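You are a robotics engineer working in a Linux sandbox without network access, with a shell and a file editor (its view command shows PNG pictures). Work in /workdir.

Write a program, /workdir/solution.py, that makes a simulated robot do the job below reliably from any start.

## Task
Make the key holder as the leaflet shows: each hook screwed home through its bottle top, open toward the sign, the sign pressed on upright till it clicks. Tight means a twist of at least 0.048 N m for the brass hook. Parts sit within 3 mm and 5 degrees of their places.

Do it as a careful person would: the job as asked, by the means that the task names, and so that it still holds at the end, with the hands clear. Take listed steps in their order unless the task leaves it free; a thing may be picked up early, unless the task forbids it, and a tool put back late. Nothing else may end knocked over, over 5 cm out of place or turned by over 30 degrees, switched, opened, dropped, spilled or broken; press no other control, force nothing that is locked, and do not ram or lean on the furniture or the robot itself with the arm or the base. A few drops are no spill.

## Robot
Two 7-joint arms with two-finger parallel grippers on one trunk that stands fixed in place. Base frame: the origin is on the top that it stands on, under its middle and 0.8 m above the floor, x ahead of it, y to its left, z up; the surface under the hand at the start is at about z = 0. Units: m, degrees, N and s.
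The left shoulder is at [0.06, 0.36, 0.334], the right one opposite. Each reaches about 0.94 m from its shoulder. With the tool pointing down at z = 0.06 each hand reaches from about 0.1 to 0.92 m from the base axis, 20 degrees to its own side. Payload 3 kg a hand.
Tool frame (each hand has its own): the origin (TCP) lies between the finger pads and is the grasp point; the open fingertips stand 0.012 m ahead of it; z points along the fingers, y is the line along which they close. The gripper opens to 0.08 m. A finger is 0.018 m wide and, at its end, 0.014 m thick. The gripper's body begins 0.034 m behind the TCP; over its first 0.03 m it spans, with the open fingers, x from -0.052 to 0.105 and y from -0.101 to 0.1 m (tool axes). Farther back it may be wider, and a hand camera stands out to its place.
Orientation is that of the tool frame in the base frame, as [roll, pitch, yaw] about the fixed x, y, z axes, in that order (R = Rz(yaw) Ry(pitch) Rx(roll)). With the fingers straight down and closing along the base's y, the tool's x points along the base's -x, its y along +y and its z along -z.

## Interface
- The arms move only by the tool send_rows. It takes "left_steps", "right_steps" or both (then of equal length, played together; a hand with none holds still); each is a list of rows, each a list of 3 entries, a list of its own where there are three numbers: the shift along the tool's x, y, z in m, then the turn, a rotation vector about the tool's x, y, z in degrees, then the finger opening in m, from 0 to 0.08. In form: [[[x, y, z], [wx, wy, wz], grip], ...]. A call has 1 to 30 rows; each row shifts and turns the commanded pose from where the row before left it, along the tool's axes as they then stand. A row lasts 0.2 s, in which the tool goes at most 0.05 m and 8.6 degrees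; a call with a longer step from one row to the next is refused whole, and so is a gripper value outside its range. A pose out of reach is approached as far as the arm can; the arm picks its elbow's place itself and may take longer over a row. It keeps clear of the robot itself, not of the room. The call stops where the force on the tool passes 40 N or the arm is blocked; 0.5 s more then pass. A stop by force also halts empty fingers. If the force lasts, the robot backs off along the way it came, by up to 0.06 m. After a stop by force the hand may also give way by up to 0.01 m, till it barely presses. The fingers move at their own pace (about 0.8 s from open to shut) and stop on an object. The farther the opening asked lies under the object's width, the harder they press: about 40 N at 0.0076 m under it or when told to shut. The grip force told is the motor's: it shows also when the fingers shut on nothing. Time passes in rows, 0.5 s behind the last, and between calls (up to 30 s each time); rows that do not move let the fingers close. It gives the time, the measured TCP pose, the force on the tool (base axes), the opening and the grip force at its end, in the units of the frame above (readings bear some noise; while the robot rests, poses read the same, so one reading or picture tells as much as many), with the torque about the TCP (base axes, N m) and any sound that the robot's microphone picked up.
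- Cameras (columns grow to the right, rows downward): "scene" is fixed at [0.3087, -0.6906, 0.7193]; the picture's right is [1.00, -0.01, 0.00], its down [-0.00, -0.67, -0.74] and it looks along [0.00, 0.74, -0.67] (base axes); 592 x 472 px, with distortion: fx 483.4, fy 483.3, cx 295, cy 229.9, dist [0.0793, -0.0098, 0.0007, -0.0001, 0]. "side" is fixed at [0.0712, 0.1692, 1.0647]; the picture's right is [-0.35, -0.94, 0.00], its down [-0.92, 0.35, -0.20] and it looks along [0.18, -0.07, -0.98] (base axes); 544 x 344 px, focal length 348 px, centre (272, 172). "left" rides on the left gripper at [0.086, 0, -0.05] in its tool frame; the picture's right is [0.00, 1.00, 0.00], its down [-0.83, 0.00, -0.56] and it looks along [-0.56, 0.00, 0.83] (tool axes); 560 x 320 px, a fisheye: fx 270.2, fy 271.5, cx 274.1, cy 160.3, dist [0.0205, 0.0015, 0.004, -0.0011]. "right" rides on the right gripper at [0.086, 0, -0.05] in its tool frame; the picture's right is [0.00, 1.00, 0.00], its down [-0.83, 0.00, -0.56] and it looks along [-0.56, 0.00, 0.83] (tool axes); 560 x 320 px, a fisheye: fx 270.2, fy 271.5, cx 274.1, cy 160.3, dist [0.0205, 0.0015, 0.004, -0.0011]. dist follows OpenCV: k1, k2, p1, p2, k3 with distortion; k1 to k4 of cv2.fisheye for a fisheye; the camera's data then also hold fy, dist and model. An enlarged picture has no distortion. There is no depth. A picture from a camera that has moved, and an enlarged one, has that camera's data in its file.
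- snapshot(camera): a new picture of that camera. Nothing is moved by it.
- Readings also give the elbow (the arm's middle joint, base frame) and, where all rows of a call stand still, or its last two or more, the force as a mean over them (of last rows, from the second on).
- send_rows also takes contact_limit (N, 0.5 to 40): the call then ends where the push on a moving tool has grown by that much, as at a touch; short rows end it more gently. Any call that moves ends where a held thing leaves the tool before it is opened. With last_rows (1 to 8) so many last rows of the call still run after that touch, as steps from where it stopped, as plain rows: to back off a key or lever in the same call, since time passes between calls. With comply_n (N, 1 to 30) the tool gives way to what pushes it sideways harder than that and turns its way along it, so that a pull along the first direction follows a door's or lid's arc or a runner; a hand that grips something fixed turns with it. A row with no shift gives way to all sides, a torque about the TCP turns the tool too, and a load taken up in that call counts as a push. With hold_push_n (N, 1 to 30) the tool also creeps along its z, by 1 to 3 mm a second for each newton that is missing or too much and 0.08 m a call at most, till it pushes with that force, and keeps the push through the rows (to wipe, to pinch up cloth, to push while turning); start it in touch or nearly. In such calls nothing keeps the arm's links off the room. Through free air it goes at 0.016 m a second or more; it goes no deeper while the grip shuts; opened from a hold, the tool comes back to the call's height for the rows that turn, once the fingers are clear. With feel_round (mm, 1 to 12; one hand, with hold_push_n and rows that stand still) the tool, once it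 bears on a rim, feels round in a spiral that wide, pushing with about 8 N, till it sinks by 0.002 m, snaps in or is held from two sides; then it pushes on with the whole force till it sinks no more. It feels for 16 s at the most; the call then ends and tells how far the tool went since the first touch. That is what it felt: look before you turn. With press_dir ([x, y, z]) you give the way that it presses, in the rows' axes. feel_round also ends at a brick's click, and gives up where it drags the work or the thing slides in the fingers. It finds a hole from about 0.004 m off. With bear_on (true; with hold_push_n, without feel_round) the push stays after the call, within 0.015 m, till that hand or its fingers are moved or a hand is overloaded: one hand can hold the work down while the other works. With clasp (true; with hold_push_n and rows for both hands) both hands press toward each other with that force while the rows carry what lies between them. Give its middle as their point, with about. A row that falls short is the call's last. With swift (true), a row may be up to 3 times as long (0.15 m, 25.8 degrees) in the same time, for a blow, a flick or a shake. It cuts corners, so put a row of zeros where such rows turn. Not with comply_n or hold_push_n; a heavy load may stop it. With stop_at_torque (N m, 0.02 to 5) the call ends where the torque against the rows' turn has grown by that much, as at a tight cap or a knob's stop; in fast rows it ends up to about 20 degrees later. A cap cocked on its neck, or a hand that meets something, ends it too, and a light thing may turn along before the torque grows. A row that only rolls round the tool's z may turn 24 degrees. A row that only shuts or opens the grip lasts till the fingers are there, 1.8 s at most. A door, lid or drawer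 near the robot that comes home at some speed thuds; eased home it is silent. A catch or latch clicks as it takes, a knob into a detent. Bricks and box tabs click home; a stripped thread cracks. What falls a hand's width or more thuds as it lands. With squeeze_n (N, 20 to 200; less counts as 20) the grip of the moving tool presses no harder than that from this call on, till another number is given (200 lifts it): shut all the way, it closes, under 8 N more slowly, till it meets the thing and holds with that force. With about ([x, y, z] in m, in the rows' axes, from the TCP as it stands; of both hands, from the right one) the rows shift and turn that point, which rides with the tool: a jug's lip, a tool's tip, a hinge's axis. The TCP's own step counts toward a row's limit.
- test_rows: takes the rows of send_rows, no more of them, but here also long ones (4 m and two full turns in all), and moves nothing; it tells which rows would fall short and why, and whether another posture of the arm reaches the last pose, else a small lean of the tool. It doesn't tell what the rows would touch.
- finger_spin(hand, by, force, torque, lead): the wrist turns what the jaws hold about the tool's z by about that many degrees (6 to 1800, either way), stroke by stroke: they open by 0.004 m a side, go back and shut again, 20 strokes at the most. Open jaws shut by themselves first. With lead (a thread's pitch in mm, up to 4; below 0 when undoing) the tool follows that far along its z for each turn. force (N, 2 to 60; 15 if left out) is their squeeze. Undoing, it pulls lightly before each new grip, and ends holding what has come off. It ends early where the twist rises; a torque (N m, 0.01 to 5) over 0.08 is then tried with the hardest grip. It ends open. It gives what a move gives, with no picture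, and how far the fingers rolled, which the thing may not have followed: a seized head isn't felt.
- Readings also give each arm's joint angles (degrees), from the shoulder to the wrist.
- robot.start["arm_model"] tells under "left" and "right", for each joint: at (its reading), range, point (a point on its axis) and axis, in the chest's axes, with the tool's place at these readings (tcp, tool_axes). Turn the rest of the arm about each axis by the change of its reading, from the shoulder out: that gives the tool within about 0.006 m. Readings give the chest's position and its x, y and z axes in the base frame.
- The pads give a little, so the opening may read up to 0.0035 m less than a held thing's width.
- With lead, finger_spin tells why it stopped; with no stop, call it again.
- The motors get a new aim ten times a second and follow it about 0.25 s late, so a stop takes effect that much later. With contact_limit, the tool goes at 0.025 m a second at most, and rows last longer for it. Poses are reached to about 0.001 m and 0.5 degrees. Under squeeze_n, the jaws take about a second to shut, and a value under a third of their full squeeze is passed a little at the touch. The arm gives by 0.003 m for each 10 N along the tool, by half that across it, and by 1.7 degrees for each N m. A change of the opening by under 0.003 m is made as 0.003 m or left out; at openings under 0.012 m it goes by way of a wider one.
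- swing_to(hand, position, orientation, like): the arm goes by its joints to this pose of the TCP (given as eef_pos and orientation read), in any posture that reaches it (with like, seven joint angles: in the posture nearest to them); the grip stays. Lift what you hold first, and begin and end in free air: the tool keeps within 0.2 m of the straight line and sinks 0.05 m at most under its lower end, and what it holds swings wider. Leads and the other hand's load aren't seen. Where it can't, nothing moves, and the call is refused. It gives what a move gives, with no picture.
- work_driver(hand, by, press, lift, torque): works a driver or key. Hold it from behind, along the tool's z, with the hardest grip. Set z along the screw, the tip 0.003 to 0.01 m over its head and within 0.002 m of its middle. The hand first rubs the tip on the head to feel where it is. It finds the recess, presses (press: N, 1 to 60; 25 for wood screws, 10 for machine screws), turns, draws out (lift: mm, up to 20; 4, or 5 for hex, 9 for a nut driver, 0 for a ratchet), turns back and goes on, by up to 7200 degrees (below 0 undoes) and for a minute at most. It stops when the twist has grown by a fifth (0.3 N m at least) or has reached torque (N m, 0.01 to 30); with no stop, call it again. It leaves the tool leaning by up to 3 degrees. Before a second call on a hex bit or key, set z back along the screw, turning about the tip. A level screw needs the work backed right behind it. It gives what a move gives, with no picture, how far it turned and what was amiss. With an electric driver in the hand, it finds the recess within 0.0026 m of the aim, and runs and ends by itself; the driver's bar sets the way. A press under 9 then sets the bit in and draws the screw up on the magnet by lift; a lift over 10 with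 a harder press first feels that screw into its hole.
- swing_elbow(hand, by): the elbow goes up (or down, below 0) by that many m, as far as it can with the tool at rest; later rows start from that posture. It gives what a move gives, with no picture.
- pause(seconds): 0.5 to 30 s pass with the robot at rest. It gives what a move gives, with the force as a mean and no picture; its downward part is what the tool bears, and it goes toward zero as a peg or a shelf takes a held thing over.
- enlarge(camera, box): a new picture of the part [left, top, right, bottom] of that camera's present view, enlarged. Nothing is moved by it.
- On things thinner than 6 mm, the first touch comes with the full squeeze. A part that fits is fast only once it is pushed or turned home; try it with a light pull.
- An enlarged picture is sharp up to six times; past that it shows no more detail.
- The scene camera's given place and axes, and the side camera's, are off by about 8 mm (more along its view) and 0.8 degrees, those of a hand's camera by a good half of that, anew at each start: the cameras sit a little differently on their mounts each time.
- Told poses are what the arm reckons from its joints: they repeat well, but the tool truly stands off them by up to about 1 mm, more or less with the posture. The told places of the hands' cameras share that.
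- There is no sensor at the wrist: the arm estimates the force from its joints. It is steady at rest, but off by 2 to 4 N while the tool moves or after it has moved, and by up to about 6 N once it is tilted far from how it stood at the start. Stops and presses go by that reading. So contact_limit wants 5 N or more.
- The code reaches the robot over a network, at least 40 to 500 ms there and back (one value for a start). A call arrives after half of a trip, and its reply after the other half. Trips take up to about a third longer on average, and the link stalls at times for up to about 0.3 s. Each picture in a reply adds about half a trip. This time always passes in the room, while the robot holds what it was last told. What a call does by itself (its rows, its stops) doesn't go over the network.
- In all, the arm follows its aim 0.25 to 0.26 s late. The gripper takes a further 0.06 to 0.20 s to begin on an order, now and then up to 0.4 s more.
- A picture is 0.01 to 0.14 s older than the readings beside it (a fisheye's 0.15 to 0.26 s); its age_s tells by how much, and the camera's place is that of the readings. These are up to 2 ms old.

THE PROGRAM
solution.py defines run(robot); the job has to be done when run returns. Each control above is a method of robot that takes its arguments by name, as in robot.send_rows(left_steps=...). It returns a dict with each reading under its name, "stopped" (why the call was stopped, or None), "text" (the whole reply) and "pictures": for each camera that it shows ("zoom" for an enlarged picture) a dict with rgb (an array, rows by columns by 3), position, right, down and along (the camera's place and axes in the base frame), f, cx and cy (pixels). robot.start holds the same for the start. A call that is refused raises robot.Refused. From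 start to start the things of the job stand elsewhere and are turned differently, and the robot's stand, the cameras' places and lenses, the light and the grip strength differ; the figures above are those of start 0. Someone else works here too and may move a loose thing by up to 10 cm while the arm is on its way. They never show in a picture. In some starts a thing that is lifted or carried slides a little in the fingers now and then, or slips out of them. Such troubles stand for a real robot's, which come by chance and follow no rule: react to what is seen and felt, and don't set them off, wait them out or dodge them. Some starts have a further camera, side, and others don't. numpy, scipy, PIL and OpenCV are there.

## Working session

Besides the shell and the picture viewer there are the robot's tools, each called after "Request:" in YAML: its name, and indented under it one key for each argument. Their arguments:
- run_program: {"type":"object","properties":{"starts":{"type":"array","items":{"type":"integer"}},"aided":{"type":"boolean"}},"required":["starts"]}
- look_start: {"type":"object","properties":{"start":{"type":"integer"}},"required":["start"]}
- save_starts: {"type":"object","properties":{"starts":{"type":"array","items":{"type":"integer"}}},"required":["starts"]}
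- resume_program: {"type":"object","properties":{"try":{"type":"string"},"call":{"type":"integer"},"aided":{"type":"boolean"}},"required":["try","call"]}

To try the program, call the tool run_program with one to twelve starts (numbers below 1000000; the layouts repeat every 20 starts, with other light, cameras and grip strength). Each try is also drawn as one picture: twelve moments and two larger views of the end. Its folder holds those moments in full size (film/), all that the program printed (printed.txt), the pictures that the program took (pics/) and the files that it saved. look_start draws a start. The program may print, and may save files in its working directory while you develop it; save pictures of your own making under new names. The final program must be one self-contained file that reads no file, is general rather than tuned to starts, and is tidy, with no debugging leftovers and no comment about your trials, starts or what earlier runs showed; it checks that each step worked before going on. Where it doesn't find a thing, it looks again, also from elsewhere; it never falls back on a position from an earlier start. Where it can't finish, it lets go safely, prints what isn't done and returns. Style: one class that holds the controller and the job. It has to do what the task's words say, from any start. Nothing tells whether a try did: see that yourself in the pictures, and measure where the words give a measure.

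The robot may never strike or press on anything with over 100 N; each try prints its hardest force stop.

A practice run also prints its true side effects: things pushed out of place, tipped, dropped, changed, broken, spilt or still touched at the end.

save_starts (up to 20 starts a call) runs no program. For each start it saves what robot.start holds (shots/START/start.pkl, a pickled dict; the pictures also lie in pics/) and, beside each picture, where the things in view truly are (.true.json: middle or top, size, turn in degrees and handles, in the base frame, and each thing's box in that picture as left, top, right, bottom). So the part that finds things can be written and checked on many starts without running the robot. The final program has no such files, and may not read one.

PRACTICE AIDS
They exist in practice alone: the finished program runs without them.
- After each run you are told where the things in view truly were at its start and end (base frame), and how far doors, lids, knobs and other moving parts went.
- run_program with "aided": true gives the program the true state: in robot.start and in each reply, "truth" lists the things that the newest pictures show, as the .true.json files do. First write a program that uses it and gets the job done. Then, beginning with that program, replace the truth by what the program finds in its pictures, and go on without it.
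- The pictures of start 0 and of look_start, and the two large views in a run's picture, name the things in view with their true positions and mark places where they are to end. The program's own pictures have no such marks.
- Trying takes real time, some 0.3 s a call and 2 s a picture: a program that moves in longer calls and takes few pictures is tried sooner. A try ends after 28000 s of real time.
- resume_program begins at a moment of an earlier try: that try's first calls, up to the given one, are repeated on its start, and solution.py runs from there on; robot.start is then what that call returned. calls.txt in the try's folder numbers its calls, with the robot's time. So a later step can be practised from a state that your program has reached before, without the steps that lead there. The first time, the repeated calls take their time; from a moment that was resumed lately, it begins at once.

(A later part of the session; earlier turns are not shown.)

```bash
cd /workdir && python3 dev/tools.py && awk 'length>120' solution.py | wc -l && wc -l solution.py && cp solution.py tmp/solution_079_clean.py && rm -rf tmp/src_bak_079 && cp -r src tmp/src_bak_079 && python3 -c "import ast;ast.parse(open('solution.py').read());print('ok')" && diff tmp/solution_074_clean.py solution.py
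```

```text
0
1972 solution.py
ok
42c42
< # ... and the room left to the things on either side of the board, and to the leaflet that leans behind it.
---
> # ... and the room left to the things on either side of the board.
45c45,47
< LEAFLET, LEAFLET_X, LEAFLET_LEAN = (0.0, 0.3, -0.25, 0.5, -0.1, 0.315), 0.215, 28
---
> # The leaflet leans back behind the board: from its lower edge, and all the room it may take till that is measured.
> LEAFLET, LEAFLET_WIDTH, LEAFLET_LEAN = (-0.005, 0.3, -0.225, 0.225, -0.1, 0.315), 0.42, 28
> LEAFLET_ROOM, LEAFLET_X = (0.0, 0.3, -0.25, 0.5, -0.1, 0.315), 0.215
47c49
< WATCHED_X, WATCHED = 0.025, np.array([0.48, 0.94])
---
> WATCHED_X, WATCHED = 0.045, np.array([0.52, 0.94])
111c113
<         self.plaque = None
---
>         self.plaque = self.leaflet = None
214c216,218
<             found.append((self.plaque @ self.pose((LEAFLET_X, 0, 0), (0, LEAFLET_LEAN, 0)), LEAFLET, 0.0))
---
>             foot, solid = ((self.plaque @ self.pose((LEAFLET_X, 0, 0)), LEAFLET_ROOM) if self.leaflet is None
>                            else (self.leaflet, LEAFLET))
>             found.append((foot @ self.pose(turn=(0, LEAFLET_LEAN, 0)), solid, 0.0))
909a914,927
>     def spot_leaflet(self, picture):
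>         """The frame of the middle of the leaflet's lower edge, if a picture shows all of that, pale on the table."""
>         step, best, foot = 2 * MM, 0.55, None
>         for heading in range(-25, 26):
>             frame = self.plaque @ self.pose((0.29, 0.12, 0), heading * UP)
>             view, cells = self.plan_view(picture, frame, (0.22, 0.7), step)
>             light = np.log(view.mean(2) + 8)
>             rise = np.tanh(light[:, 2:] - light[:, :-2]) * self.in_view(picture, cells)[:, 1:-1]
>             score = cv2.blur(rise, (1, round(LEAFLET_WIDTH / step)), borderType=cv2.BORDER_CONSTANT)
>             if score.max() > best:
>                 best, foot = score.max(), frame
>                 foot[:3, 3] = cells[:, 1:-1].reshape(-1, 3)[score.argmax()]
>         return foot
> 
1168a1187,1188
>             if way is None and self.gains_room(name):
>                 continue
1262a1283,1292
>     def go_to_view(self, views):
>         """Takes a hand to the best of some (hand, pose, cost), shunning those tried in vain. Tells if one went."""
>         obstacles, points = self.obstacles(), self.body(0.08)
>         way = self.first_in_reach([(cost + self.strain(hand, tool) + self.effort(hand, tool)
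>                                     + sum(self.close(tool, other, 0.1, 45) for other in self.vain_views), hand, [tool])
>                                    for hand, tool, cost in views if self.room(tool, points, obstacles) > 0.016])
>         if way is not None:
>             self.travel(way[2][0], 0.08)
>         return way is not None
> 
1269d1298
<         obstacles, points = self.obstacles(), self.body(0.08)
1273,1277c1302
<         way = self.first_in_reach([(cost + self.strain(hand, tool) + self.effort(hand, tool)
<                                     + sum(self.close(tool, other, 0.1, 45) for other in self.vain_views), hand, [tool])
<                                    for hand, tool, cost in views if self.room(tool, points, obstacles) > 0.016])
<         if way is not None:
<             self.travel(way[2][0], 0.08)
---
>         if self.go_to_view(views):
1280c1305
<             self.vain_views.append(way[2][0])
---
>             self.vain_views.append(self.aim[self.hand])
1284a1310,1320
>     def gains_room(self, name):
>         """For a part that lies beyond the rack, measures the leaflet. Tells whether the room before it is new."""
>         if self.leaflet is not None or self.between(self.plaque, self.parts[name])[0, 3] < RACK_X:
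>             return False
>         if self.go_to_view([(hand, self.viewpoint(hand, self.carry(self.plaque, (0.25, y, 0)), 0.42, 180, 34), cost)
>                             for hand in SIDE for y, cost in ((0.12, 0.0), (0.0, 0.5), (0.24, 0.5))]):
>             self.leaflet = self.spot_leaflet(self.photo())
>             if self.leaflet is None:
>                 self.vain_views.append(self.aim[self.hand])
>         return self.leaflet is not None
> 
1802a1839,1840
>         if way is None and self.gains_room(name):
>             return
```

Request:
run_program:
  starts: [341,344,348,349,350,351,352,354,356,357,358,359]

```text
start 341: the program ran to its end; ended at 1118 s after 523 calls; force stops 0; side effects: none; picture: runs/079_start341/film.png
truly, at the start (base frame, m): drilled red top middle [0.279, 0.387, 0.015], turned 156.0 degrees; drilled orange top middle [0.384, 0.416, 0.012], turned -129.0 degrees; drilled yellow top middle [0.469, 0.394, 0.015], turned -92.0 degrees; drilled green top middle [0.422, 0.319, 0.015], turned 160.0 degrees; drilled blue top middle [0.189, 0.126, 0.015], turned -178.0 degrees; brass hook middle [0.425, 0.21, 0.061], turned -90.0 degrees; brass hook middle [0.425, 0.135, 0.061], turned -90.0 degrees; brass hook middle [0.425, 0.06, 0.061], turned -90.0 degrees; brass hook middle [0.425, -0.015, 0.061], turned -90.0 degrees; brass hook middle [0.425, -0.09, 0.061], turned -90.0 degrees; white sign middle [0.372, -0.236, 0.016], turned -81.0 degrees; key holder leaflet middle [0.655, 0.186, 0.133], turned -82.0 degrees; key holder board middle [0.33, 0.06, 0.017], turned -90.0 degrees; silver top board middle [0.36, 0.695, 0.024], turned -88.0 degrees; wooden hanger middle [0.668, 0.699, 0.006], turned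 -88.0 degrees; teal plaque middle [0.295, 0.06, 0.022], turned -90.0 degrees
truly, at the end (base frame, m): drilled red top middle [0.274, 0.209, 0.029], turned 157.0 degrees; drilled orange top middle [0.274, 0.134, 0.029], turned 166.0 degrees; drilled yellow top middle [0.273, 0.059, 0.029], turned -151.0 degrees; drilled green top middle [0.272, -0.016, 0.029], turned 100.0 degrees; drilled blue top middle [0.272, -0.091, 0.029], turned 171.0 degrees; brass hook middle [0.274, 0.21, 0.063], turned -90.0 degrees; brass hook middle [0.274, 0.135, 0.063], turned -90.0 degrees; brass hook middle [0.273, 0.06, 0.063], turned -90.0 degrees; brass hook middle [0.273, -0.015, 0.063], turned -90.0 degrees; brass hook middle [0.272, -0.09, 0.063], turned -90.0 degrees; white sign middle [0.327, 0.059, 0.034], turned -90.0 degrees; bit holder middle [0.57, -0.501, 0.189], turned to 0.0 degrees (shut 0.0, open 360.0); direction switch middle [0.483, -0.459, 0.16], slid to 0.0 (shut 0.0, open 0.008); cordless screwdriver middle [0.488, -0.457, 0.13], turned -28.0 degrees; screwdriver trigger middle [0.498, -0.462, 0.14], slid to -0.0 (shut 0.0, open 0.008); sponge middle [0.475, -0.65, 0.016]
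truly, parts that move: orange spray button slides from 0 (shut) to 3 (open) mm: -0 at the start, -0 to -0 on the way, -0 at the end; screwdriver trigger slides from 0 (shut) to 8 (open) mm: -0 at the start, -0 to -0 on the way, -0 at the end; direction switch slides from 0 (shut) to 8 (open) mm: 0 at the start, 0 to 0 on the way, 0 at the end; bit holder turns from 0 (shut) to 360 (open) degrees: 0 at the start, 0 to 0 on the way, 0 at the end
A step went wrong: the fingers missed the red top
The key holder is made.

start 344: the program ran to its end; ended at 1133 s after 464 calls; force stops 0; side effects: none; picture: runs/079_start344/film.png
truly, at the start (base frame, m): drilled red top middle [0.189, 0.205, 0.015], turned -31.0 degrees; drilled orange top middle [0.303, 0.287, 0.015], turned 45.0 degrees; drilled yellow top middle [0.418, 0.327, 0.006], turned 47.0 degrees; drilled green top middle [0.383, 0.166, 0.015], turned 121.0 degrees; drilled blue top middle [0.195, 0.059, 0.015], turned -173.0 degrees; brass hook middle [0.425, 0.11, 0.061], turned -90.0 degrees; brass hook middle [0.425, 0.035, 0.061], turned -90.0 degrees; brass hook middle [0.425, -0.04, 0.061], turned -90.0 degrees; brass hook middle [0.425, -0.115, 0.061], turned -90.0 degrees; brass hook middle [0.425, -0.19, 0.061], turned -90.0 degrees; white sign middle [0.272, -0.292, 0.016], turned -19.0 degrees; key holder leaflet middle [0.655, 0.133, 0.133], turned -101.0 degrees; key holder board middle [0.33, -0.04, 0.017], turned -90.0 degrees; cordless screwdriver middle [0.488, -0.557, 0.13], turned -28.0 degrees; teal plaque middle [0.295, -0.04, 0.022], turned -90.0 degrees; direction switch middle [0.483, -0.559, 0.16], slid to 0.0 (shut 0.0, open 0.008)
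truly, at the end (base frame, m): drilled red top middle [0.274, 0.11, 0.029], turned -48.0 degrees; drilled orange top middle [0.273, 0.035, 0.029], turned 29.0 degrees; drilled yellow top middle [0.272, -0.04, 0.029], turned -12.0 degrees; drilled green top middle [0.272, -0.115, 0.029], turned 91.0 degrees; drilled blue top middle [0.272, -0.189, 0.029], turned -174.0 degrees; brass hook middle [0.274, 0.11, 0.063], turned -90.0 degrees; brass hook middle [0.273, 0.035, 0.063], turned -90.0 degrees; brass hook middle [0.273, -0.04, 0.063], turned -90.0 degrees; brass hook middle [0.272, -0.115, 0.063], turned -90.0 degrees; brass hook middle [0.272, -0.19, 0.063], turned -90.0 degrees; white sign middle [0.327, -0.04, 0.034], turned -90.0 degrees; direction switch middle [0.483, -0.559, 0.16], slid to 0.0 (shut 0.0, open 0.008); bit holder middle [0.57, -0.601, 0.189], turned to 0.0 degrees (shut 0.0, open 360.0); cordless screwdriver middle [0.488, -0.557, 0.13], turned -28.0 degrees; screwdriver trigger middle [0.498, -0.562, 0.14], slid to -0.0 (shut 0.0, open 0.008); battery pack middle [0.487, -0.557, 0.03], turned -28.0 degrees
truly, parts that move: direction switch slides from 0 (shut) to 8 (open) mm: 0 at the start, 0 to 0 on the way, 0 at the end; screwdriver trigger slides from 0 (shut) to 8 (open) mm: -0 at the start, -0 to -0 on the way, -0 at the end; bit holder turns from 0 (shut) to 360 (open) degrees: 0 at the start, 0 to 0 on the way, 0 at the end
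The key holder is made.

start 348: the program ran to its end; ended at 1227 s after 557 calls; force stops 0; side effects: none; picture: runs/079_start348/film.png
truly, at the start (base frame, m): drilled red top middle [0.386, 0.192, 0.015], turned 47.0 degrees; drilled orange top middle [0.379, 0.107, 0.015], turned -7.0 degrees; drilled yellow top middle [0.189, 0.252, 0.015], turned 41.0 degrees; drilled green top middle [0.215, 0.158, 0.015], turned 168.0 degrees; drilled blue top middle [0.326, 0.254, 0.015], turned -11.0 degrees; brass hook middle [0.425, 0.06, 0.061], turned -90.0 degrees; brass hook middle [0.425, -0.015, 0.061], turned -90.0 degrees; brass hook middle [0.425, -0.09, 0.061], turned -90.0 degrees; brass hook middle [0.425, -0.165, 0.061], turned -90.0 degrees; brass hook middle [0.425, -0.24, 0.061], turned -90.0 degrees; white sign middle [0.3, -0.405, 0.016], turned 76.0 degrees; orange spray button middle [0.77, -0.57, 0.19], slid to -0.0 (shut 0.0, open 0.003); cordless screwdriver middle [0.488, -0.607, 0.13], turned -28.0 degrees; direction switch middle [0.483, -0.609, 0.16], slid to 0.0 (shut 0.0, open 0.008); screwdriver trigger middle [0.498, -0.612, 0.14], slid to -0.0 (shut 0.0, open 0.008); bit holder middle [0.57, -0.651, 0.189], turned to 0.0 degrees (shut 0.0, open 360.0)
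truly, at the end (base frame, m): drilled red top middle [0.275, 0.061, 0.029], turned 45.0 degrees; drilled orange top middle [0.274, -0.014, 0.029], turned 9.0 degrees; drilled yellow top middle [0.274, -0.089, 0.029], turned 10.0 degrees; drilled green top middle [0.273, -0.164, 0.029], turned 143.0 degrees; drilled blue top middle [0.272, -0.239, 0.029], turned -10.0 degrees; brass hook middle [0.274, 0.06, 0.063], turned -90.0 degrees; brass hook middle [0.274, -0.015, 0.063], turned -90.0 degrees; brass hook middle [0.273, -0.09, 0.063], turned -90.0 degrees; brass hook middle [0.273, -0.165, 0.063], turned -90.0 degrees; brass hook middle [0.272, -0.24, 0.063], turned -90.0 degrees; white sign middle [0.327, -0.09, 0.034], turned -90.0 degrees; cordless screwdriver middle [0.488, -0.607, 0.13], turned -28.0 degrees; bit holder middle [0.57, -0.651, 0.189], turned to 0.0 degrees (shut 0.0, open 360.0); battery pack middle [0.487, -0.607, 0.03], turned -28.0 degrees; silver top board middle [0.36, 0.545, 0.024], turned -88.0 degrees; orange spray button middle [0.77, -0.57, 0.19], slid to -0.0 (shut 0.0, open 0.003)
truly, parts that move: orange spray button slides from 0 (shut) to 3 (open) mm: -0 at the start, -0 to -0 on the way, -0 at the end; direction switch slides from 0 (shut) to 8 (open) mm: 0 at the start, 0 to 0 on the way, 0 at the end; screwdriver trigger slides from 0 (shut) to 8 (open) mm: -0 at the start, -0 to -0 on the way, -0 at the end; bit holder turns from 0 (shut) to 360 (open) degrees: 0 at the start, 0 to 0 on the way, 0 at the end
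The key holder is made.

start 349: the program ran to its end; ended at 1067 s after 475 calls; force stops 0; side effects: none; picture: runs/079_start349/film.png
truly, at the start (base frame, m): drilled red top middle [0.181, 0.079, 0.013], turned 89.0 degrees; drilled orange top middle [0.428, 0.184, 0.015], turned -92.0 degrees; drilled yellow top middle [0.353, 0.182, 0.015], turned -164.0 degrees; drilled green top middle [0.296, 0.151, 0.015], turned -7.0 degrees; drilled blue top middle [0.438, 0.251, 0.015], turned 107.0 degrees; brass hook middle [0.425, 0.06, 0.061], turned -90.0 degrees; brass hook middle [0.425, -0.015, 0.061], turned -90.0 degrees; brass hook middle [0.425, -0.09, 0.061], turned -90.0 degrees; brass hook middle [0.425, -0.165, 0.061], turned -90.0 degrees; brass hook middle [0.425, -0.24, 0.061], turned -90.0 degrees; white sign middle [0.374, -0.39, 0.016], turned -100.0 degrees; key holder leaflet middle [0.643, -0.014, 0.133], turned -102.0 degrees; key holder board middle [0.33, -0.09, 0.017], turned -90.0 degrees; teal plaque middle [0.295, -0.09, 0.022], turned -90.0 degrees; cordless screwdriver middle [0.488, -0.607, 0.13], turned -28.0 degrees; direction switch middle [0.483, -0.609, 0.16], slid to 0.0 (shut 0.0, open 0.008)
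truly, at the end (base frame, m): drilled red top middle [0.274, 0.061, 0.029], turned 84.0 degrees; drilled orange top middle [0.274, -0.014, 0.029], turned -92.0 degrees; drilled yellow top middle [0.274, -0.089, 0.029], turned -179.0 degrees; drilled green top middle [0.275, -0.164, 0.029], turned -35.0 degrees; drilled blue top middle [0.275, -0.239, 0.029], turned 44.0 degrees; brass hook middle [0.273, 0.061, 0.063], turned -90.0 degrees; brass hook middle [0.273, -0.014, 0.063], turned -90.0 degrees; brass hook middle [0.274, -0.089, 0.063], turned -89.0 degrees; brass hook middle [0.274, -0.164, 0.063], turned -90.0 degrees; brass hook middle [0.274, -0.239, 0.063], turned -90.0 degrees; white sign middle [0.327, -0.089, 0.034], turned -90.0 degrees; cordless screwdriver middle [0.488, -0.607, 0.13], turned -28.0 degrees; bit holder middle [0.57, -0.651, 0.189], turned to 0.0 degrees (shut 0.0, open 360.0); battery pack middle [0.487, -0.607, 0.03], turned -28.0 degrees; silver top board middle [0.36, 0.545, 0.024], turned -89.0 degrees; orange spray button middle [0.77, -0.57, 0.19], slid to -0.0 (shut 0.0, open 0.003)
truly, parts that move: direction switch slides from 0 (shut) to 8 (open) mm: 0 at the start, 0 to 0 on the way, 0 at the end; bit holder turns from 0 (shut) to 360 (open) degrees: 0 at the start, 0 to 0 on the way, 0 at the end; screwdriver trigger slides from 0 (shut) to 8 (open) mm: -0 at the start, -0 to -0 on the way, -0 at the end; orange spray button slides from 0 (shut) to 3 (open) mm: -0 at the start, -0 to -0 on the way, -0 at the end
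The key holder is made.

start 350: the program ran to its end; ended at 1140 s after 518 calls; force stops 0; side effects: none; picture: runs/079_start350/film.png
truly, at the start (base frame, m): drilled red top middle [0.341, 0.252, 0.015], turned -13.0 degrees; drilled orange top middle [0.178, 0.269, 0.012], turned -21.0 degrees; drilled yellow top middle [0.291, 0.347, 0.015], turned 123.0 degrees; drilled green top middle [0.207, 0.326, 0.015], turned 36.0 degrees; drilled blue top middle [0.48, 0.346, 0.013], turned -145.0 degrees; brass hook middle [0.425, 0.16, 0.061], turned -90.0 degrees; brass hook middle [0.425, 0.085, 0.061], turned -90.0 degrees; brass hook middle [0.425, 0.01, 0.061], turned -90.0 degrees; brass hook middle [0.425, -0.065, 0.061], turned -90.0 degrees; brass hook middle [0.425, -0.14, 0.061], turned -90.0 degrees; white sign middle [0.257, -0.33, 0.016], turned 22.0 degrees; key holder leaflet middle [0.691, 0.184, 0.133], turned -80.0 degrees; key holder board middle [0.33, 0.01, 0.017], turned -90.0 degrees; orange spray button middle [0.77, -0.47, 0.19], slid to -0.0 (shut 0.0, open 0.003); teal plaque middle [0.295, 0.01, 0.022], turned -90.0 degrees; silver top board middle [0.36, 0.645, 0.024], turned -88.0 degrees
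truly, at the end (base frame, m): drilled red top middle [0.274, 0.16, 0.029], turned -14.0 degrees; drilled orange top middle [0.274, 0.084, 0.029], turned 86.0 degrees; drilled yellow top middle [0.273, 0.01, 0.029], turned 102.0 degrees; drilled green top middle [0.274, -0.066, 0.029], turned 6.0 degrees; drilled blue top middle [0.273, -0.14, 0.029], turned 106.0 degrees; brass hook middle [0.274, 0.159, 0.063], turned -90.0 degrees; brass hook middle [0.274, 0.084, 0.063], turned -90.0 degrees; brass hook middle [0.274, 0.009, 0.063], turned -90.0 degrees; brass hook middle [0.273, -0.066, 0.063], turned -90.0 degrees; brass hook middle [0.273, -0.141, 0.063], turned -90.0 degrees; white sign middle [0.328, 0.009, 0.034], turned -90.0 degrees; bit holder middle [0.57, -0.551, 0.189], turned to 0.0 degrees (shut 0.0, open 360.0); direction switch middle [0.483, -0.509, 0.16], slid to 0.0 (shut 0.0, open 0.008); cordless screwdriver middle [0.488, -0.507, 0.13], turned -28.0 degrees; silver top board middle [0.36, 0.645, 0.024], turned -88.0 degrees; battery pack middle [0.487, -0.507, 0.03], turned -28.0 degrees
truly, parts that move: orange spray button slides from 0 (shut) to 3 (open) mm: -0 at the start, -0 to -0 on the way, -0 at the end; screwdriver trigger slides from 0 (shut) to 8 (open) mm: -0 at the start, -0 to -0 on the way, -0 at the end; direction switch slides from 0 (shut) to 8 (open) mm: 0 at the start, 0 to 0 on the way, 0 at the end; bit holder turns from 0 (shut) to 360 (open) degrees: 0 at the start, 0 to 0 on the way, 0 at the end
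A step went wrong: a pose was out of reach
The key holder is made.

start 351: the program ran to its end; ended at 1142 s after 508 calls; force stops 0; side effects: none; picture: runs/079_start351/film.png
truly, at the start (base frame, m): drilled red top middle [0.308, 0.219, 0.015], turned -88.0 degrees; drilled orange top middle [0.397, 0.212, 0.015], turned -74.0 degrees; drilled yellow top middle [0.284, 0.319, 0.011], turned -94.0 degrees; drilled green top middle [0.462, 0.276, 0.015], turned -148.0 degrees; drilled blue top middle [0.339, 0.27, 0.015], turned -134.0 degrees; brass hook middle [0.425, 0.11, 0.061], turned -90.0 degrees; brass hook middle [0.425, 0.035, 0.061], turned -90.0 degrees; brass hook middle [0.425, -0.04, 0.061], turned -90.0 degrees; brass hook middle [0.425, -0.115, 0.061], turned -90.0 degrees; brass hook middle [0.425, -0.19, 0.061], turned -90.0 degrees; white sign middle [0.209, -0.084, 0.016], turned -89.0 degrees; key holder leaflet middle [0.651, 0.139, 0.133], turned -98.0 degrees; wooden hanger middle [0.668, 0.599, 0.006], turned -88.0 degrees; silver top board middle [0.36, 0.595, 0.024], turned -89.0 degrees; key holder board middle [0.33, -0.04, 0.017], turned -90.0 degrees; hanger hook middle [0.784, 0.602, 0.006], turned -88.0 degrees
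truly, at the end (base frame, m): drilled red top middle [0.274, 0.11, 0.029], turned -87.0 degrees; drilled orange top middle [0.275, 0.035, 0.029], turned -74.0 degrees; drilled yellow top middle [0.275, -0.04, 0.029], turned 170.0 degrees; drilled green top middle [0.274, -0.115, 0.029], turned 151.0 degrees; drilled blue top middle [0.273, -0.19, 0.029], turned -179.0 degrees; brass hook middle [0.274, 0.109, 0.063], turned -90.0 degrees; brass hook middle [0.274, 0.034, 0.063], turned -90.0 degrees; brass hook middle [0.274, -0.041, 0.063], turned -90.0 degrees; brass hook middle [0.274, -0.116, 0.063], turned -90.0 degrees; brass hook middle [0.274, -0.191, 0.063], turned -90.0 degrees; white sign middle [0.328, -0.041, 0.034], turned -90.0 degrees; direction switch middle [0.483, -0.559, 0.16], slid to 0.0 (shut 0.0, open 0.008); bit holder middle [0.57, -0.601, 0.189], turned to 0.0 degrees (shut 0.0, open 360.0); cordless screwdriver middle [0.488, -0.557, 0.13], turned -28.0 degrees; battery pack middle [0.487, -0.557, 0.03], turned -28.0 degrees; silver top board middle [0.36, 0.595, 0.024], turned -89.0 degrees
truly, parts that move: orange spray button slides from 0 (shut) to 3 (open) mm: -0 at the start, -0 to -0 on the way, -0 at the end; direction switch slides from 0 (shut) to 8 (open) mm: 0 at the start, 0 to 0 on the way, 0 at the end; bit holder turns from 0 (shut) to 360 (open) degrees: 0 at the start, 0 to 0 on the way, 0 at the end
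The key holder is made.

start 352: the program ran to its end; ended at 1175 s after 525 calls; force stops 0; side effects: none; picture: runs/079_start352/film.png
truly, at the start (base frame, m): drilled red top middle [0.178, 0.154, 0.012], turned 173.0 degrees; drilled orange top middle [0.18, 0.317, 0.013], turned 6.0 degrees; drilled yellow top middle [0.424, 0.321, 0.015], turned 55.0 degrees; drilled green top middle [0.398, 0.243, 0.015], turned 60.0 degrees; drilled blue top middle [0.241, 0.33, 0.015], turned 132.0 degrees; brass hook middle [0.425, 0.16, 0.061], turned -90.0 degrees; brass hook middle [0.425, 0.085, 0.061], turned -90.0 degrees; brass hook middle [0.425, 0.01, 0.061], turned -90.0 degrees; brass hook middle [0.425, -0.065, 0.061], turned -90.0 degrees; brass hook middle [0.425, -0.14, 0.061], turned -90.0 degrees; white sign middle [0.3, -0.349, 0.013], turned -179.0 degrees; key holder leaflet middle [0.614, 0.116, 0.133], turned -90.0 degrees; orange spray button middle [0.77, -0.47, 0.19], slid to -0.0 (shut 0.0, open 0.003); key holder board middle [0.33, 0.01, 0.017], turned -90.0 degrees; orange spray paint can middle [0.77, -0.47, 0.09], turned -90.0 degrees; cordless screwdriver middle [0.488, -0.507, 0.13], turned -28.0 degrees
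truly, at the end (base frame, m): drilled red top middle [0.275, 0.159, 0.029], turned 141.0 degrees; drilled orange top middle [0.274, 0.084, 0.029], turned 124.0 degrees; drilled yellow top middle [0.274, 0.009, 0.029], turned 10.0 degrees; drilled green top middle [0.274, -0.065, 0.029], turned 13.0 degrees; drilled blue top middle [0.273, -0.141, 0.029], turned 103.0 degrees; brass hook middle [0.274, 0.16, 0.063], turned -90.0 degrees; brass hook middle [0.274, 0.085, 0.063], turned -90.0 degrees; brass hook middle [0.273, 0.01, 0.063], turned -90.0 degrees; brass hook middle [0.273, -0.065, 0.063], turned -90.0 degrees; brass hook middle [0.273, -0.14, 0.063], turned -90.0 degrees; white sign middle [0.327, 0.009, 0.034], turned -90.0 degrees; bit holder middle [0.57, -0.551, 0.189], turned to 0.0 degrees (shut 0.0, open 360.0); direction switch middle [0.483, -0.509, 0.16], slid to 0.0 (shut 0.0, open 0.008); cordless screwdriver middle [0.488, -0.507, 0.13], turned -28.0 degrees; silver top board middle [0.36, 0.645, 0.024], turned -89.0 degrees; battery pack middle [0.487, -0.507, 0.03], turned -28.0 degrees
truly, parts that move: orange spray button slides from 0 (shut) to 3 (open) mm: -0 at the start, -0 to -0 on the way, -0 at the end; screwdriver trigger slides from 0 (shut) to 8 (open) mm: -0 at the start, -0 to -0 on the way, -0 at the end; direction switch slides from 0 (shut) to 8 (open) mm: 0 at the start, 0 to 0 on the way, 0 at the end; bit holder turns from 0 (shut) to 360 (open) degrees: 0 at the start, 0 to 0 on the way, 0 at the end
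The key holder is made.

start 354: the program ran to its end; ended at 1132 s after 486 calls; force stops 0; side effects: none; picture: runs/079_start354/film.png
truly, at the start (base frame, m): drilled red top middle [0.314, 0.247, 0.015], turned 92.0 degrees; drilled orange top middle [0.366, 0.261, 0.015], turned 14.0 degrees; drilled yellow top middle [0.219, 0.26, 0.015], turned -45.0 degrees; drilled green top middle [0.191, 0.034, 0.015], turned 48.0 degrees; drilled blue top middle [0.384, 0.367, 0.012], turned 80.0 degrees; brass hook middle [0.425, 0.16, 0.061], turned -90.0 degrees; brass hook middle [0.425, 0.085, 0.061], turned -90.0 degrees; brass hook middle [0.425, 0.01, 0.061], turned -90.0 degrees; brass hook middle [0.425, -0.065, 0.061], turned -90.0 degrees; brass hook middle [0.425, -0.14, 0.061], turned -90.0 degrees; white sign middle [0.398, -0.322, 0.016], turned 69.0 degrees; key holder leaflet middle [0.694, 0.173, 0.133], turned -73.0 degrees; key holder board middle [0.33, 0.01, 0.017], turned -90.0 degrees; teal plaque middle [0.295, 0.01, 0.022], turned -90.0 degrees; orange spray button middle [0.77, -0.47, 0.19], slid to -0.0 (shut 0.0, open 0.003); cordless screwdriver middle [0.488, -0.507, 0.13], turned -28.0 degrees
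truly, at the end (base frame, m): drilled red top middle [0.274, 0.161, 0.029], turned 92.0 degrees; drilled orange top middle [0.274, 0.085, 0.029], turned 13.0 degrees; drilled yellow top middle [0.273, 0.01, 0.029], turned -61.0 degrees; drilled green top middle [0.273, -0.065, 0.029], turned 33.0 degrees; drilled blue top middle [0.272, -0.139, 0.029], turned -32.0 degrees; brass hook middle [0.274, 0.161, 0.063], turned -90.0 degrees; brass hook middle [0.273, 0.086, 0.063], turned -90.0 degrees; brass hook middle [0.273, 0.011, 0.063], turned -90.0 degrees; brass hook middle [0.272, -0.064, 0.063], turned -90.0 degrees; brass hook middle [0.272, -0.139, 0.063], turned -90.0 degrees; white sign middle [0.327, 0.01, 0.034], turned -90.0 degrees; bit holder middle [0.57, -0.551, 0.189], turned to 0.0 degrees (shut 0.0, open 360.0); direction switch middle [0.483, -0.509, 0.16], slid to 0.0 (shut 0.0, open 0.008); cordless screwdriver middle [0.488, -0.507, 0.13], turned -28.0 degrees; silver top board middle [0.36, 0.645, 0.024], turned -89.0 degrees; battery pack middle [0.487, -0.507, 0.03], turned -28.0 degrees
truly, parts that move: orange spray button slides from 0 (shut) to 3 (open) mm: -0 at the start, -0 to -0 on the way, -0 at the end; direction switch slides from 0 (shut) to 8 (open) mm: 0 at the start, 0 to 0 on the way, 0 at the end; bit holder turns from 0 (shut) to 360 (open) degrees: 0 at the start, 0 to 0 on the way, 0 at the end
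The key holder is made.

start 356: the program ran to its end; ended at 1196 s after 536 calls; force stops 0; side effects: none; picture: runs/079_start356/film.png
truly, at the start (base frame, m): drilled red top middle [0.434, 0.368, 0.012], turned -177.0 degrees; drilled orange top middle [0.187, 0.043, 0.015], turned 81.0 degrees; drilled yellow top middle [0.202, 0.1, 0.015], turned 160.0 degrees; drilled green top middle [0.196, 0.365, 0.013], turned -147.0 degrees; drilled blue top middle [0.261, 0.316, 0.015], turned 46.0 degrees; brass hook middle [0.425, 0.16, 0.061], turned -90.0 degrees; brass hook middle [0.425, 0.085, 0.061], turned -90.0 degrees; brass hook middle [0.425, 0.01, 0.061], turned -90.0 degrees; brass hook middle [0.425, -0.065, 0.061], turned -90.0 degrees; brass hook middle [0.425, -0.14, 0.061], turned -90.0 degrees; white sign middle [0.323, -0.292, 0.016], turned -151.0 degrees; key holder leaflet middle [0.688, 0.096, 0.133], turned -75.0 degrees; key holder board middle [0.33, 0.01, 0.017], turned -90.0 degrees; teal plaque middle [0.295, 0.01, 0.022], turned -90.0 degrees
truly, at the end (base frame, m): drilled red top middle [0.273, 0.161, 0.029], turned -146.0 degrees; drilled orange top middle [0.273, 0.085, 0.029], turned 64.0 degrees; drilled yellow top middle [0.273, 0.01, 0.029], turned 146.0 degrees; drilled green top middle [0.274, -0.064, 0.029], turned 125.0 degrees; drilled blue top middle [0.274, -0.139, 0.029], turned 12.0 degrees; brass hook middle [0.272, 0.161, 0.063], turned -90.0 degrees; brass hook middle [0.273, 0.086, 0.063], turned -89.0 degrees; brass hook middle [0.273, 0.011, 0.063], turned -90.0 degrees; brass hook middle [0.274, -0.064, 0.063], turned -90.0 degrees; brass hook middle [0.274, -0.139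, 0.063], turned -90.0 degrees; white sign middle [0.327, 0.011, 0.034], turned -90.0 degrees; bit holder middle [0.57, -0.551, 0.189], turned to 0.0 degrees (shut 0.0, open 360.0); direction switch middle [0.483, -0.509, 0.16], slid to 0.0 (shut 0.0, open 0.008); cordless screwdriver middle [0.488, -0.507, 0.13], turned -28.0 degrees; screwdriver trigger middle [0.498, -0.512, 0.14], slid to -0.0 (shut 0.0, open 0.008); silver top board middle [0.36, 0.645, 0.024], turned -89.0 degrees
truly, parts that move: bit holder turns from 0 (shut) to 360 (open) degrees: 0 at the start, 0 to 0 on the way, 0 at the end; direction switch slides from 0 (shut) to 8 (open) mm: 0 at the start, 0 to 0 on the way, 0 at the end; screwdriver trigger slides from 0 (shut) to 8 (open) mm: -0 at the start, -0 to -0 on the way, -0 at the end
A step went wrong: a pose was out of reach
A step went wrong: the sign left the fingers
The key holder is made.

start 357: the program ran to its end; ended at 1160 s after 538 calls; force stops 0; side effects: none; picture: runs/079_start357/film.png
truly, at the start (base frame, m): drilled red top middle [0.331, 0.234, 0.015], turned -12.0 degrees; drilled orange top middle [0.266, 0.174, 0.015], turned 178.0 degrees; drilled yellow top middle [0.201, -0.02, 0.015], turned -109.0 degrees; drilled green top middle [0.18, 0.041, 0.013], turned -106.0 degrees; drilled blue top middle [0.188, 0.21, 0.015], turned 165.0 degrees; brass hook middle [0.425, 0.06, 0.061], turned -90.0 degrees; brass hook middle [0.425, -0.015, 0.061], turned -90.0 degrees; brass hook middle [0.425, -0.09, 0.061], turned -90.0 degrees; brass hook middle [0.425, -0.165, 0.061], turned -90.0 degrees; brass hook middle [0.425, -0.24, 0.061], turned -90.0 degrees; white sign middle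 [0.41, -0.348, 0.016], turned -112.0 degrees; key holder leaflet middle [0.71, -0.001, 0.133], turned -96.0 degrees; key holder board middle [0.33, -0.09, 0.017], turned -90.0 degrees; teal plaque middle [0.295, -0.09, 0.022], turned -90.0 degrees; cordless screwdriver middle [0.488, -0.607, 0.13], turned -28.0 degrees; direction switch middle [0.483, -0.609, 0.16], slid to 0.0 (shut 0.0, open 0.008)
truly, at the end (base frame, m): drilled red top middle [0.274, 0.062, 0.029], turned -12.0 degrees; drilled orange top middle [0.274, -0.014, 0.029], turned 162.0 degrees; drilled yellow top middle [0.273, -0.088, 0.029], turned -125.0 degrees; drilled green top middle [0.272, -0.163, 0.029], turned 121.0 degrees; drilled blue top middle [0.272, -0.238, 0.029], turned 123.0 degrees; brass hook middle [0.274, 0.061, 0.063], turned -90.0 degrees; brass hook middle [0.274, -0.014, 0.063], turned -90.0 degrees; brass hook middle [0.273, -0.089, 0.063], turned -90.0 degrees; brass hook middle [0.273, -0.164, 0.063], turned -89.0 degrees; brass hook middle [0.272, -0.239, 0.063], turned -90.0 degrees; white sign middle [0.327, -0.09, 0.034], turned -90.0 degrees; cordless screwdriver middle [0.488, -0.607, 0.13], turned -28.0 degrees; bit holder middle [0.57, -0.651, 0.189], turned to 0.0 degrees (shut 0.0, open 360.0); screwdriver trigger middle [0.498, -0.612, 0.14], slid to -0.0 (shut 0.0, open 0.008); battery pack middle [0.487, -0.607, 0.03], turned -28.0 degrees; silver top board middle [0.36, 0.545, 0.024], turned -89.0 degrees
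truly, parts that move: direction switch slides from 0 (shut) to 8 (open) mm: 0 at the start, 0 to 0 on the way, 0 at the end; bit holder turns from 0 (shut) to 360 (open) degrees: 0 at the start, 0 to 0 on the way, 0 at the end; screwdriver trigger slides from 0 (shut) to 8 (open) mm: -0 at the start, -0 to -0 on the way, -0 at the end
The key holder is made.

start 358: the program ran to its end; ended at 1305 s after 539 calls; force stops 0; side effects: none; picture: runs/079_start358/film.png
truly, at the start (base frame, m): drilled red top middle [0.445, 0.391, 0.015], turned -171.0 degrees; drilled orange top middle [0.193, 0.386, 0.015], turned -62.0 degrees; drilled yellow top middle [0.413, 0.315, 0.015], turned -90.0 degrees; drilled green top middle [0.332, 0.356, 0.015], turned 98.0 degrees; drilled blue top middle [0.18, 0.194, 0.013], turned 151.0 degrees; brass hook middle [0.425, 0.21, 0.061], turned -90.0 degrees; brass hook middle [0.425, 0.135, 0.061], turned -90.0 degrees; brass hook middle [0.425, 0.06, 0.061], turned -90.0 degrees; brass hook middle [0.425, -0.015, 0.061], turned -90.0 degrees; brass hook middle [0.425, -0.09, 0.061], turned -90.0 degrees; white sign middle [0.323, -0.186, 0.016], turned 165.0 degrees; key holder leaflet middle [0.71, 0.142, 0.133], turned -71.0 degrees; key holder board middle [0.33, 0.06, 0.017], turned -90.0 degrees; teal plaque middle [0.295, 0.06, 0.022], turned -90.0 degrees; silver top board middle [0.36, 0.695, 0.024], turned -89.0 degrees
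truly, at the end (base frame, m): drilled red top middle [0.274, 0.21, 0.029], turned 127.0 degrees; drilled orange top middle [0.274, 0.135, 0.029], turned -60.0 degrees; drilled yellow top middle [0.273, 0.06, 0.029], turned -135.0 degrees; drilled green top middle [0.273, -0.015, 0.029], turned 82.0 degrees; drilled blue top middle [0.272, -0.09, 0.029], turned -71.0 degrees; brass hook middle [0.274, 0.211, 0.063], turned -91.0 degrees; brass hook middle [0.274, 0.136, 0.063], turned -90.0 degrees; brass hook middle [0.273, 0.061, 0.063], turned -90.0 degrees; brass hook middle [0.273, -0.014, 0.063], turned -90.0 degrees; brass hook middle [0.272, -0.089, 0.063], turned -90.0 degrees; white sign middle [0.327, 0.06, 0.034], turned -90.0 degrees; bit holder middle [0.57, -0.501, 0.189], turned to 0.0 degrees (shut 0.0, open 360.0); direction switch middle [0.483, -0.459, 0.16], slid to 0.0 (shut 0.0, open 0.008); cordless screwdriver middle [0.488, -0.457, 0.13], turned -28.0 degrees; screwdriver trigger middle [0.498, -0.462, 0.14], slid to -0.0 (shut 0.0, open 0.008); sponge middle [0.475, -0.65, 0.016]
truly, parts that move: screwdriver trigger slides from 0 (shut) to 8 (open) mm: -0 at the start, -0 to -0 on the way, -0 at the end; direction switch slides from 0 (shut) to 8 (open) mm: 0 at the start, 0 to 0 on the way, 0 at the end; bit holder turns from 0 (shut) to 360 (open) degrees: 0 at the start, 0 to 0 on the way, 0 at the end
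The key holder is made.

start 359: the program ran to its end; ended at 1212 s after 504 calls; force stops 0; side effects: none; picture: runs/079_start359/film.png
truly, at the start (base frame, m): drilled red top middle [0.41, 0.415, 0.013], turned -41.0 degrees; drilled orange top middle [0.199, 0.183, 0.015], turned 46.0 degrees; drilled yellow top middle [0.201, 0.298, 0.015], turned -39.0 degrees; drilled green top middle [0.26, 0.415, 0.013], turned 8.0 degrees; drilled blue top middle [0.357, 0.418, 0.012], turned 87.0 degrees; brass hook middle [0.425, 0.21, 0.061], turned -90.0 degrees; brass hook middle [0.425, 0.135, 0.061], turned -90.0 degrees; brass hook middle [0.425, 0.06, 0.061], turned -90.0 degrees; brass hook middle [0.425, -0.015, 0.061], turned -90.0 degrees; brass hook middle [0.425, -0.09, 0.061], turned -90.0 degrees; white sign middle [0.253, -0.192, 0.016], turned 149.0 degrees; key holder leaflet middle [0.694, 0.189, 0.133], turned -88.0 degrees; silver top board middle [0.36, 0.695, 0.024], turned -89.0 degrees; key holder board middle [0.33, 0.06, 0.017], turned -90.0 degrees; teal plaque middle [0.295, 0.06, 0.022], turned -90.0 degrees; orange spray button middle [0.77, -0.42, 0.19], slid to -0.0 (shut 0.0, open 0.003)
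truly, at the end (base frame, m): drilled red top middle [0.274, 0.209, 0.029], turned -1.0 degrees; drilled orange top middle [0.274, 0.134, 0.029], turned 31.0 degrees; drilled yellow top middle [0.273, 0.059, 0.029], turned -65.0 degrees; drilled green top middle [0.273, -0.016, 0.029], turned -65.0 degrees; drilled blue top middle [0.272, -0.091, 0.029], turned -14.0 degrees; brass hook middle [0.274, 0.21, 0.063], turned -90.0 degrees; brass hook middle [0.273, 0.135, 0.063], turned -91.0 degrees; brass hook middle [0.273, 0.06, 0.063], turned -90.0 degrees; brass hook middle [0.272, -0.015, 0.063], turned -90.0 degrees; brass hook middle [0.272, -0.09, 0.063], turned -90.0 degrees; white sign middle [0.327, 0.059, 0.034], turned -90.0 degrees; bit holder middle [0.57, -0.501, 0.189], turned to 0.0 degrees (shut 0.0, open 360.0); direction switch middle [0.483, -0.459, 0.16], slid to 0.0 (shut 0.0, open 0.008); cordless screwdriver middle [0.488, -0.457, 0.13], turned -28.0 degrees; screwdriver trigger middle [0.498, -0.462, 0.14], slid to -0.0 (shut 0.0, open 0.008); sponge middle [0.475, -0.65, 0.016]
truly, parts that move: orange spray button slides from 0 (shut) to 3 (open) mm: -0 at the start, -0 to -0 on the way, -0 at the end; direction switch slides from 0 (shut) to 8 (open) mm: 0 at the start, 0 to 0 on the way, 0 at the end; screwdriver trigger slides from 0 (shut) to 8 (open) mm: -0 at the start, -0 to -0 on the way, -0 at the end; bit holder turns from 0 (shut) to 360 (open) degrees: 0 at the start, 0 to 0 on the way, 0 at the end
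The key holder is made.
```

```bash
cd /workdir && cmp solution.py tmp/solution_079_clean.py && echo "solution.py = the file that ran" ; ls runs/079_start356 ; echo; for s in 341 344 348 349 350 351 352 354 356 357 358 359; do echo "== $s: $(tr '\n' '|' < runs/079_start$s/printed.txt)"; done; echo; head -5 runs/079_start356/calls.txt | cut -c1-260; echo; for s in 341 344 348 349 350 351 352 354 356 357 358 359; do echo "$s click:$(grep -ci click runs/079_start$s/calls.txt) crack:$(grep -ci crack runs/079_start$s/calls.txt) thud:$(grep -ci thud runs/079_start$s/calls.txt)"; done; echo; grep -n "open(\|print(\|truth\|^import\|^from\|^class\|^def " solution.py
```

```text
solution.py = the file that ran
calls.txt
film
film.png
pics
printed.txt
solution.py

== 341: A step went wrong: the fingers missed the red top|The key holder is made.|
== 344: The key holder is made.|
== 348: The key holder is made.|
== 349: The key holder is made.|
== 350: A step went wrong: a pose was out of reach|The key holder is made.|
== 351: The key holder is made.|
== 352: The key holder is made.|
== 354: The key holder is made.|
== 356: A step went wrong: a pose was out of reach|A step went wrong: the sign left the fingers|The key holder is made.|
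== 357: The key holder is made.|
== 358: The key holder is made.|
== 359: The key holder is made.|

1 1.0 s send_rows
2 3.6 s send_rows
3 5.0 s swing_to
4 6.0 s send_rows
5 9.9 s send_rows

341 click:0 crack:0 thud:0
344 click:0 crack:0 thud:0
348 click:0 crack:0 thud:0
349 click:0 crack:0 thud:0
350 click:0 crack:0 thud:0
351 click:0 crack:0 thud:0
352 click:0 crack:0 thud:0
354 click:0 crack:0 thud:0
356 click:0 crack:0 thud:0
357 click:0 crack:0 thud:0
358 click:0 crack:0 thud:0
359 click:0 crack:0 thud:0

6:import re
8:import cv2
9:import numpy as np
10:from scipy.optimize import least_squares
11:from scipy.spatial.transform import Rotation
96:class KeyHolder:
1881:        print(f'A step went wrong: {trouble}')
1968:        print('Not done: ' + '; '.join(undone) + '.' if undone else 'The key holder is made.')
1971:def run(robot):
```

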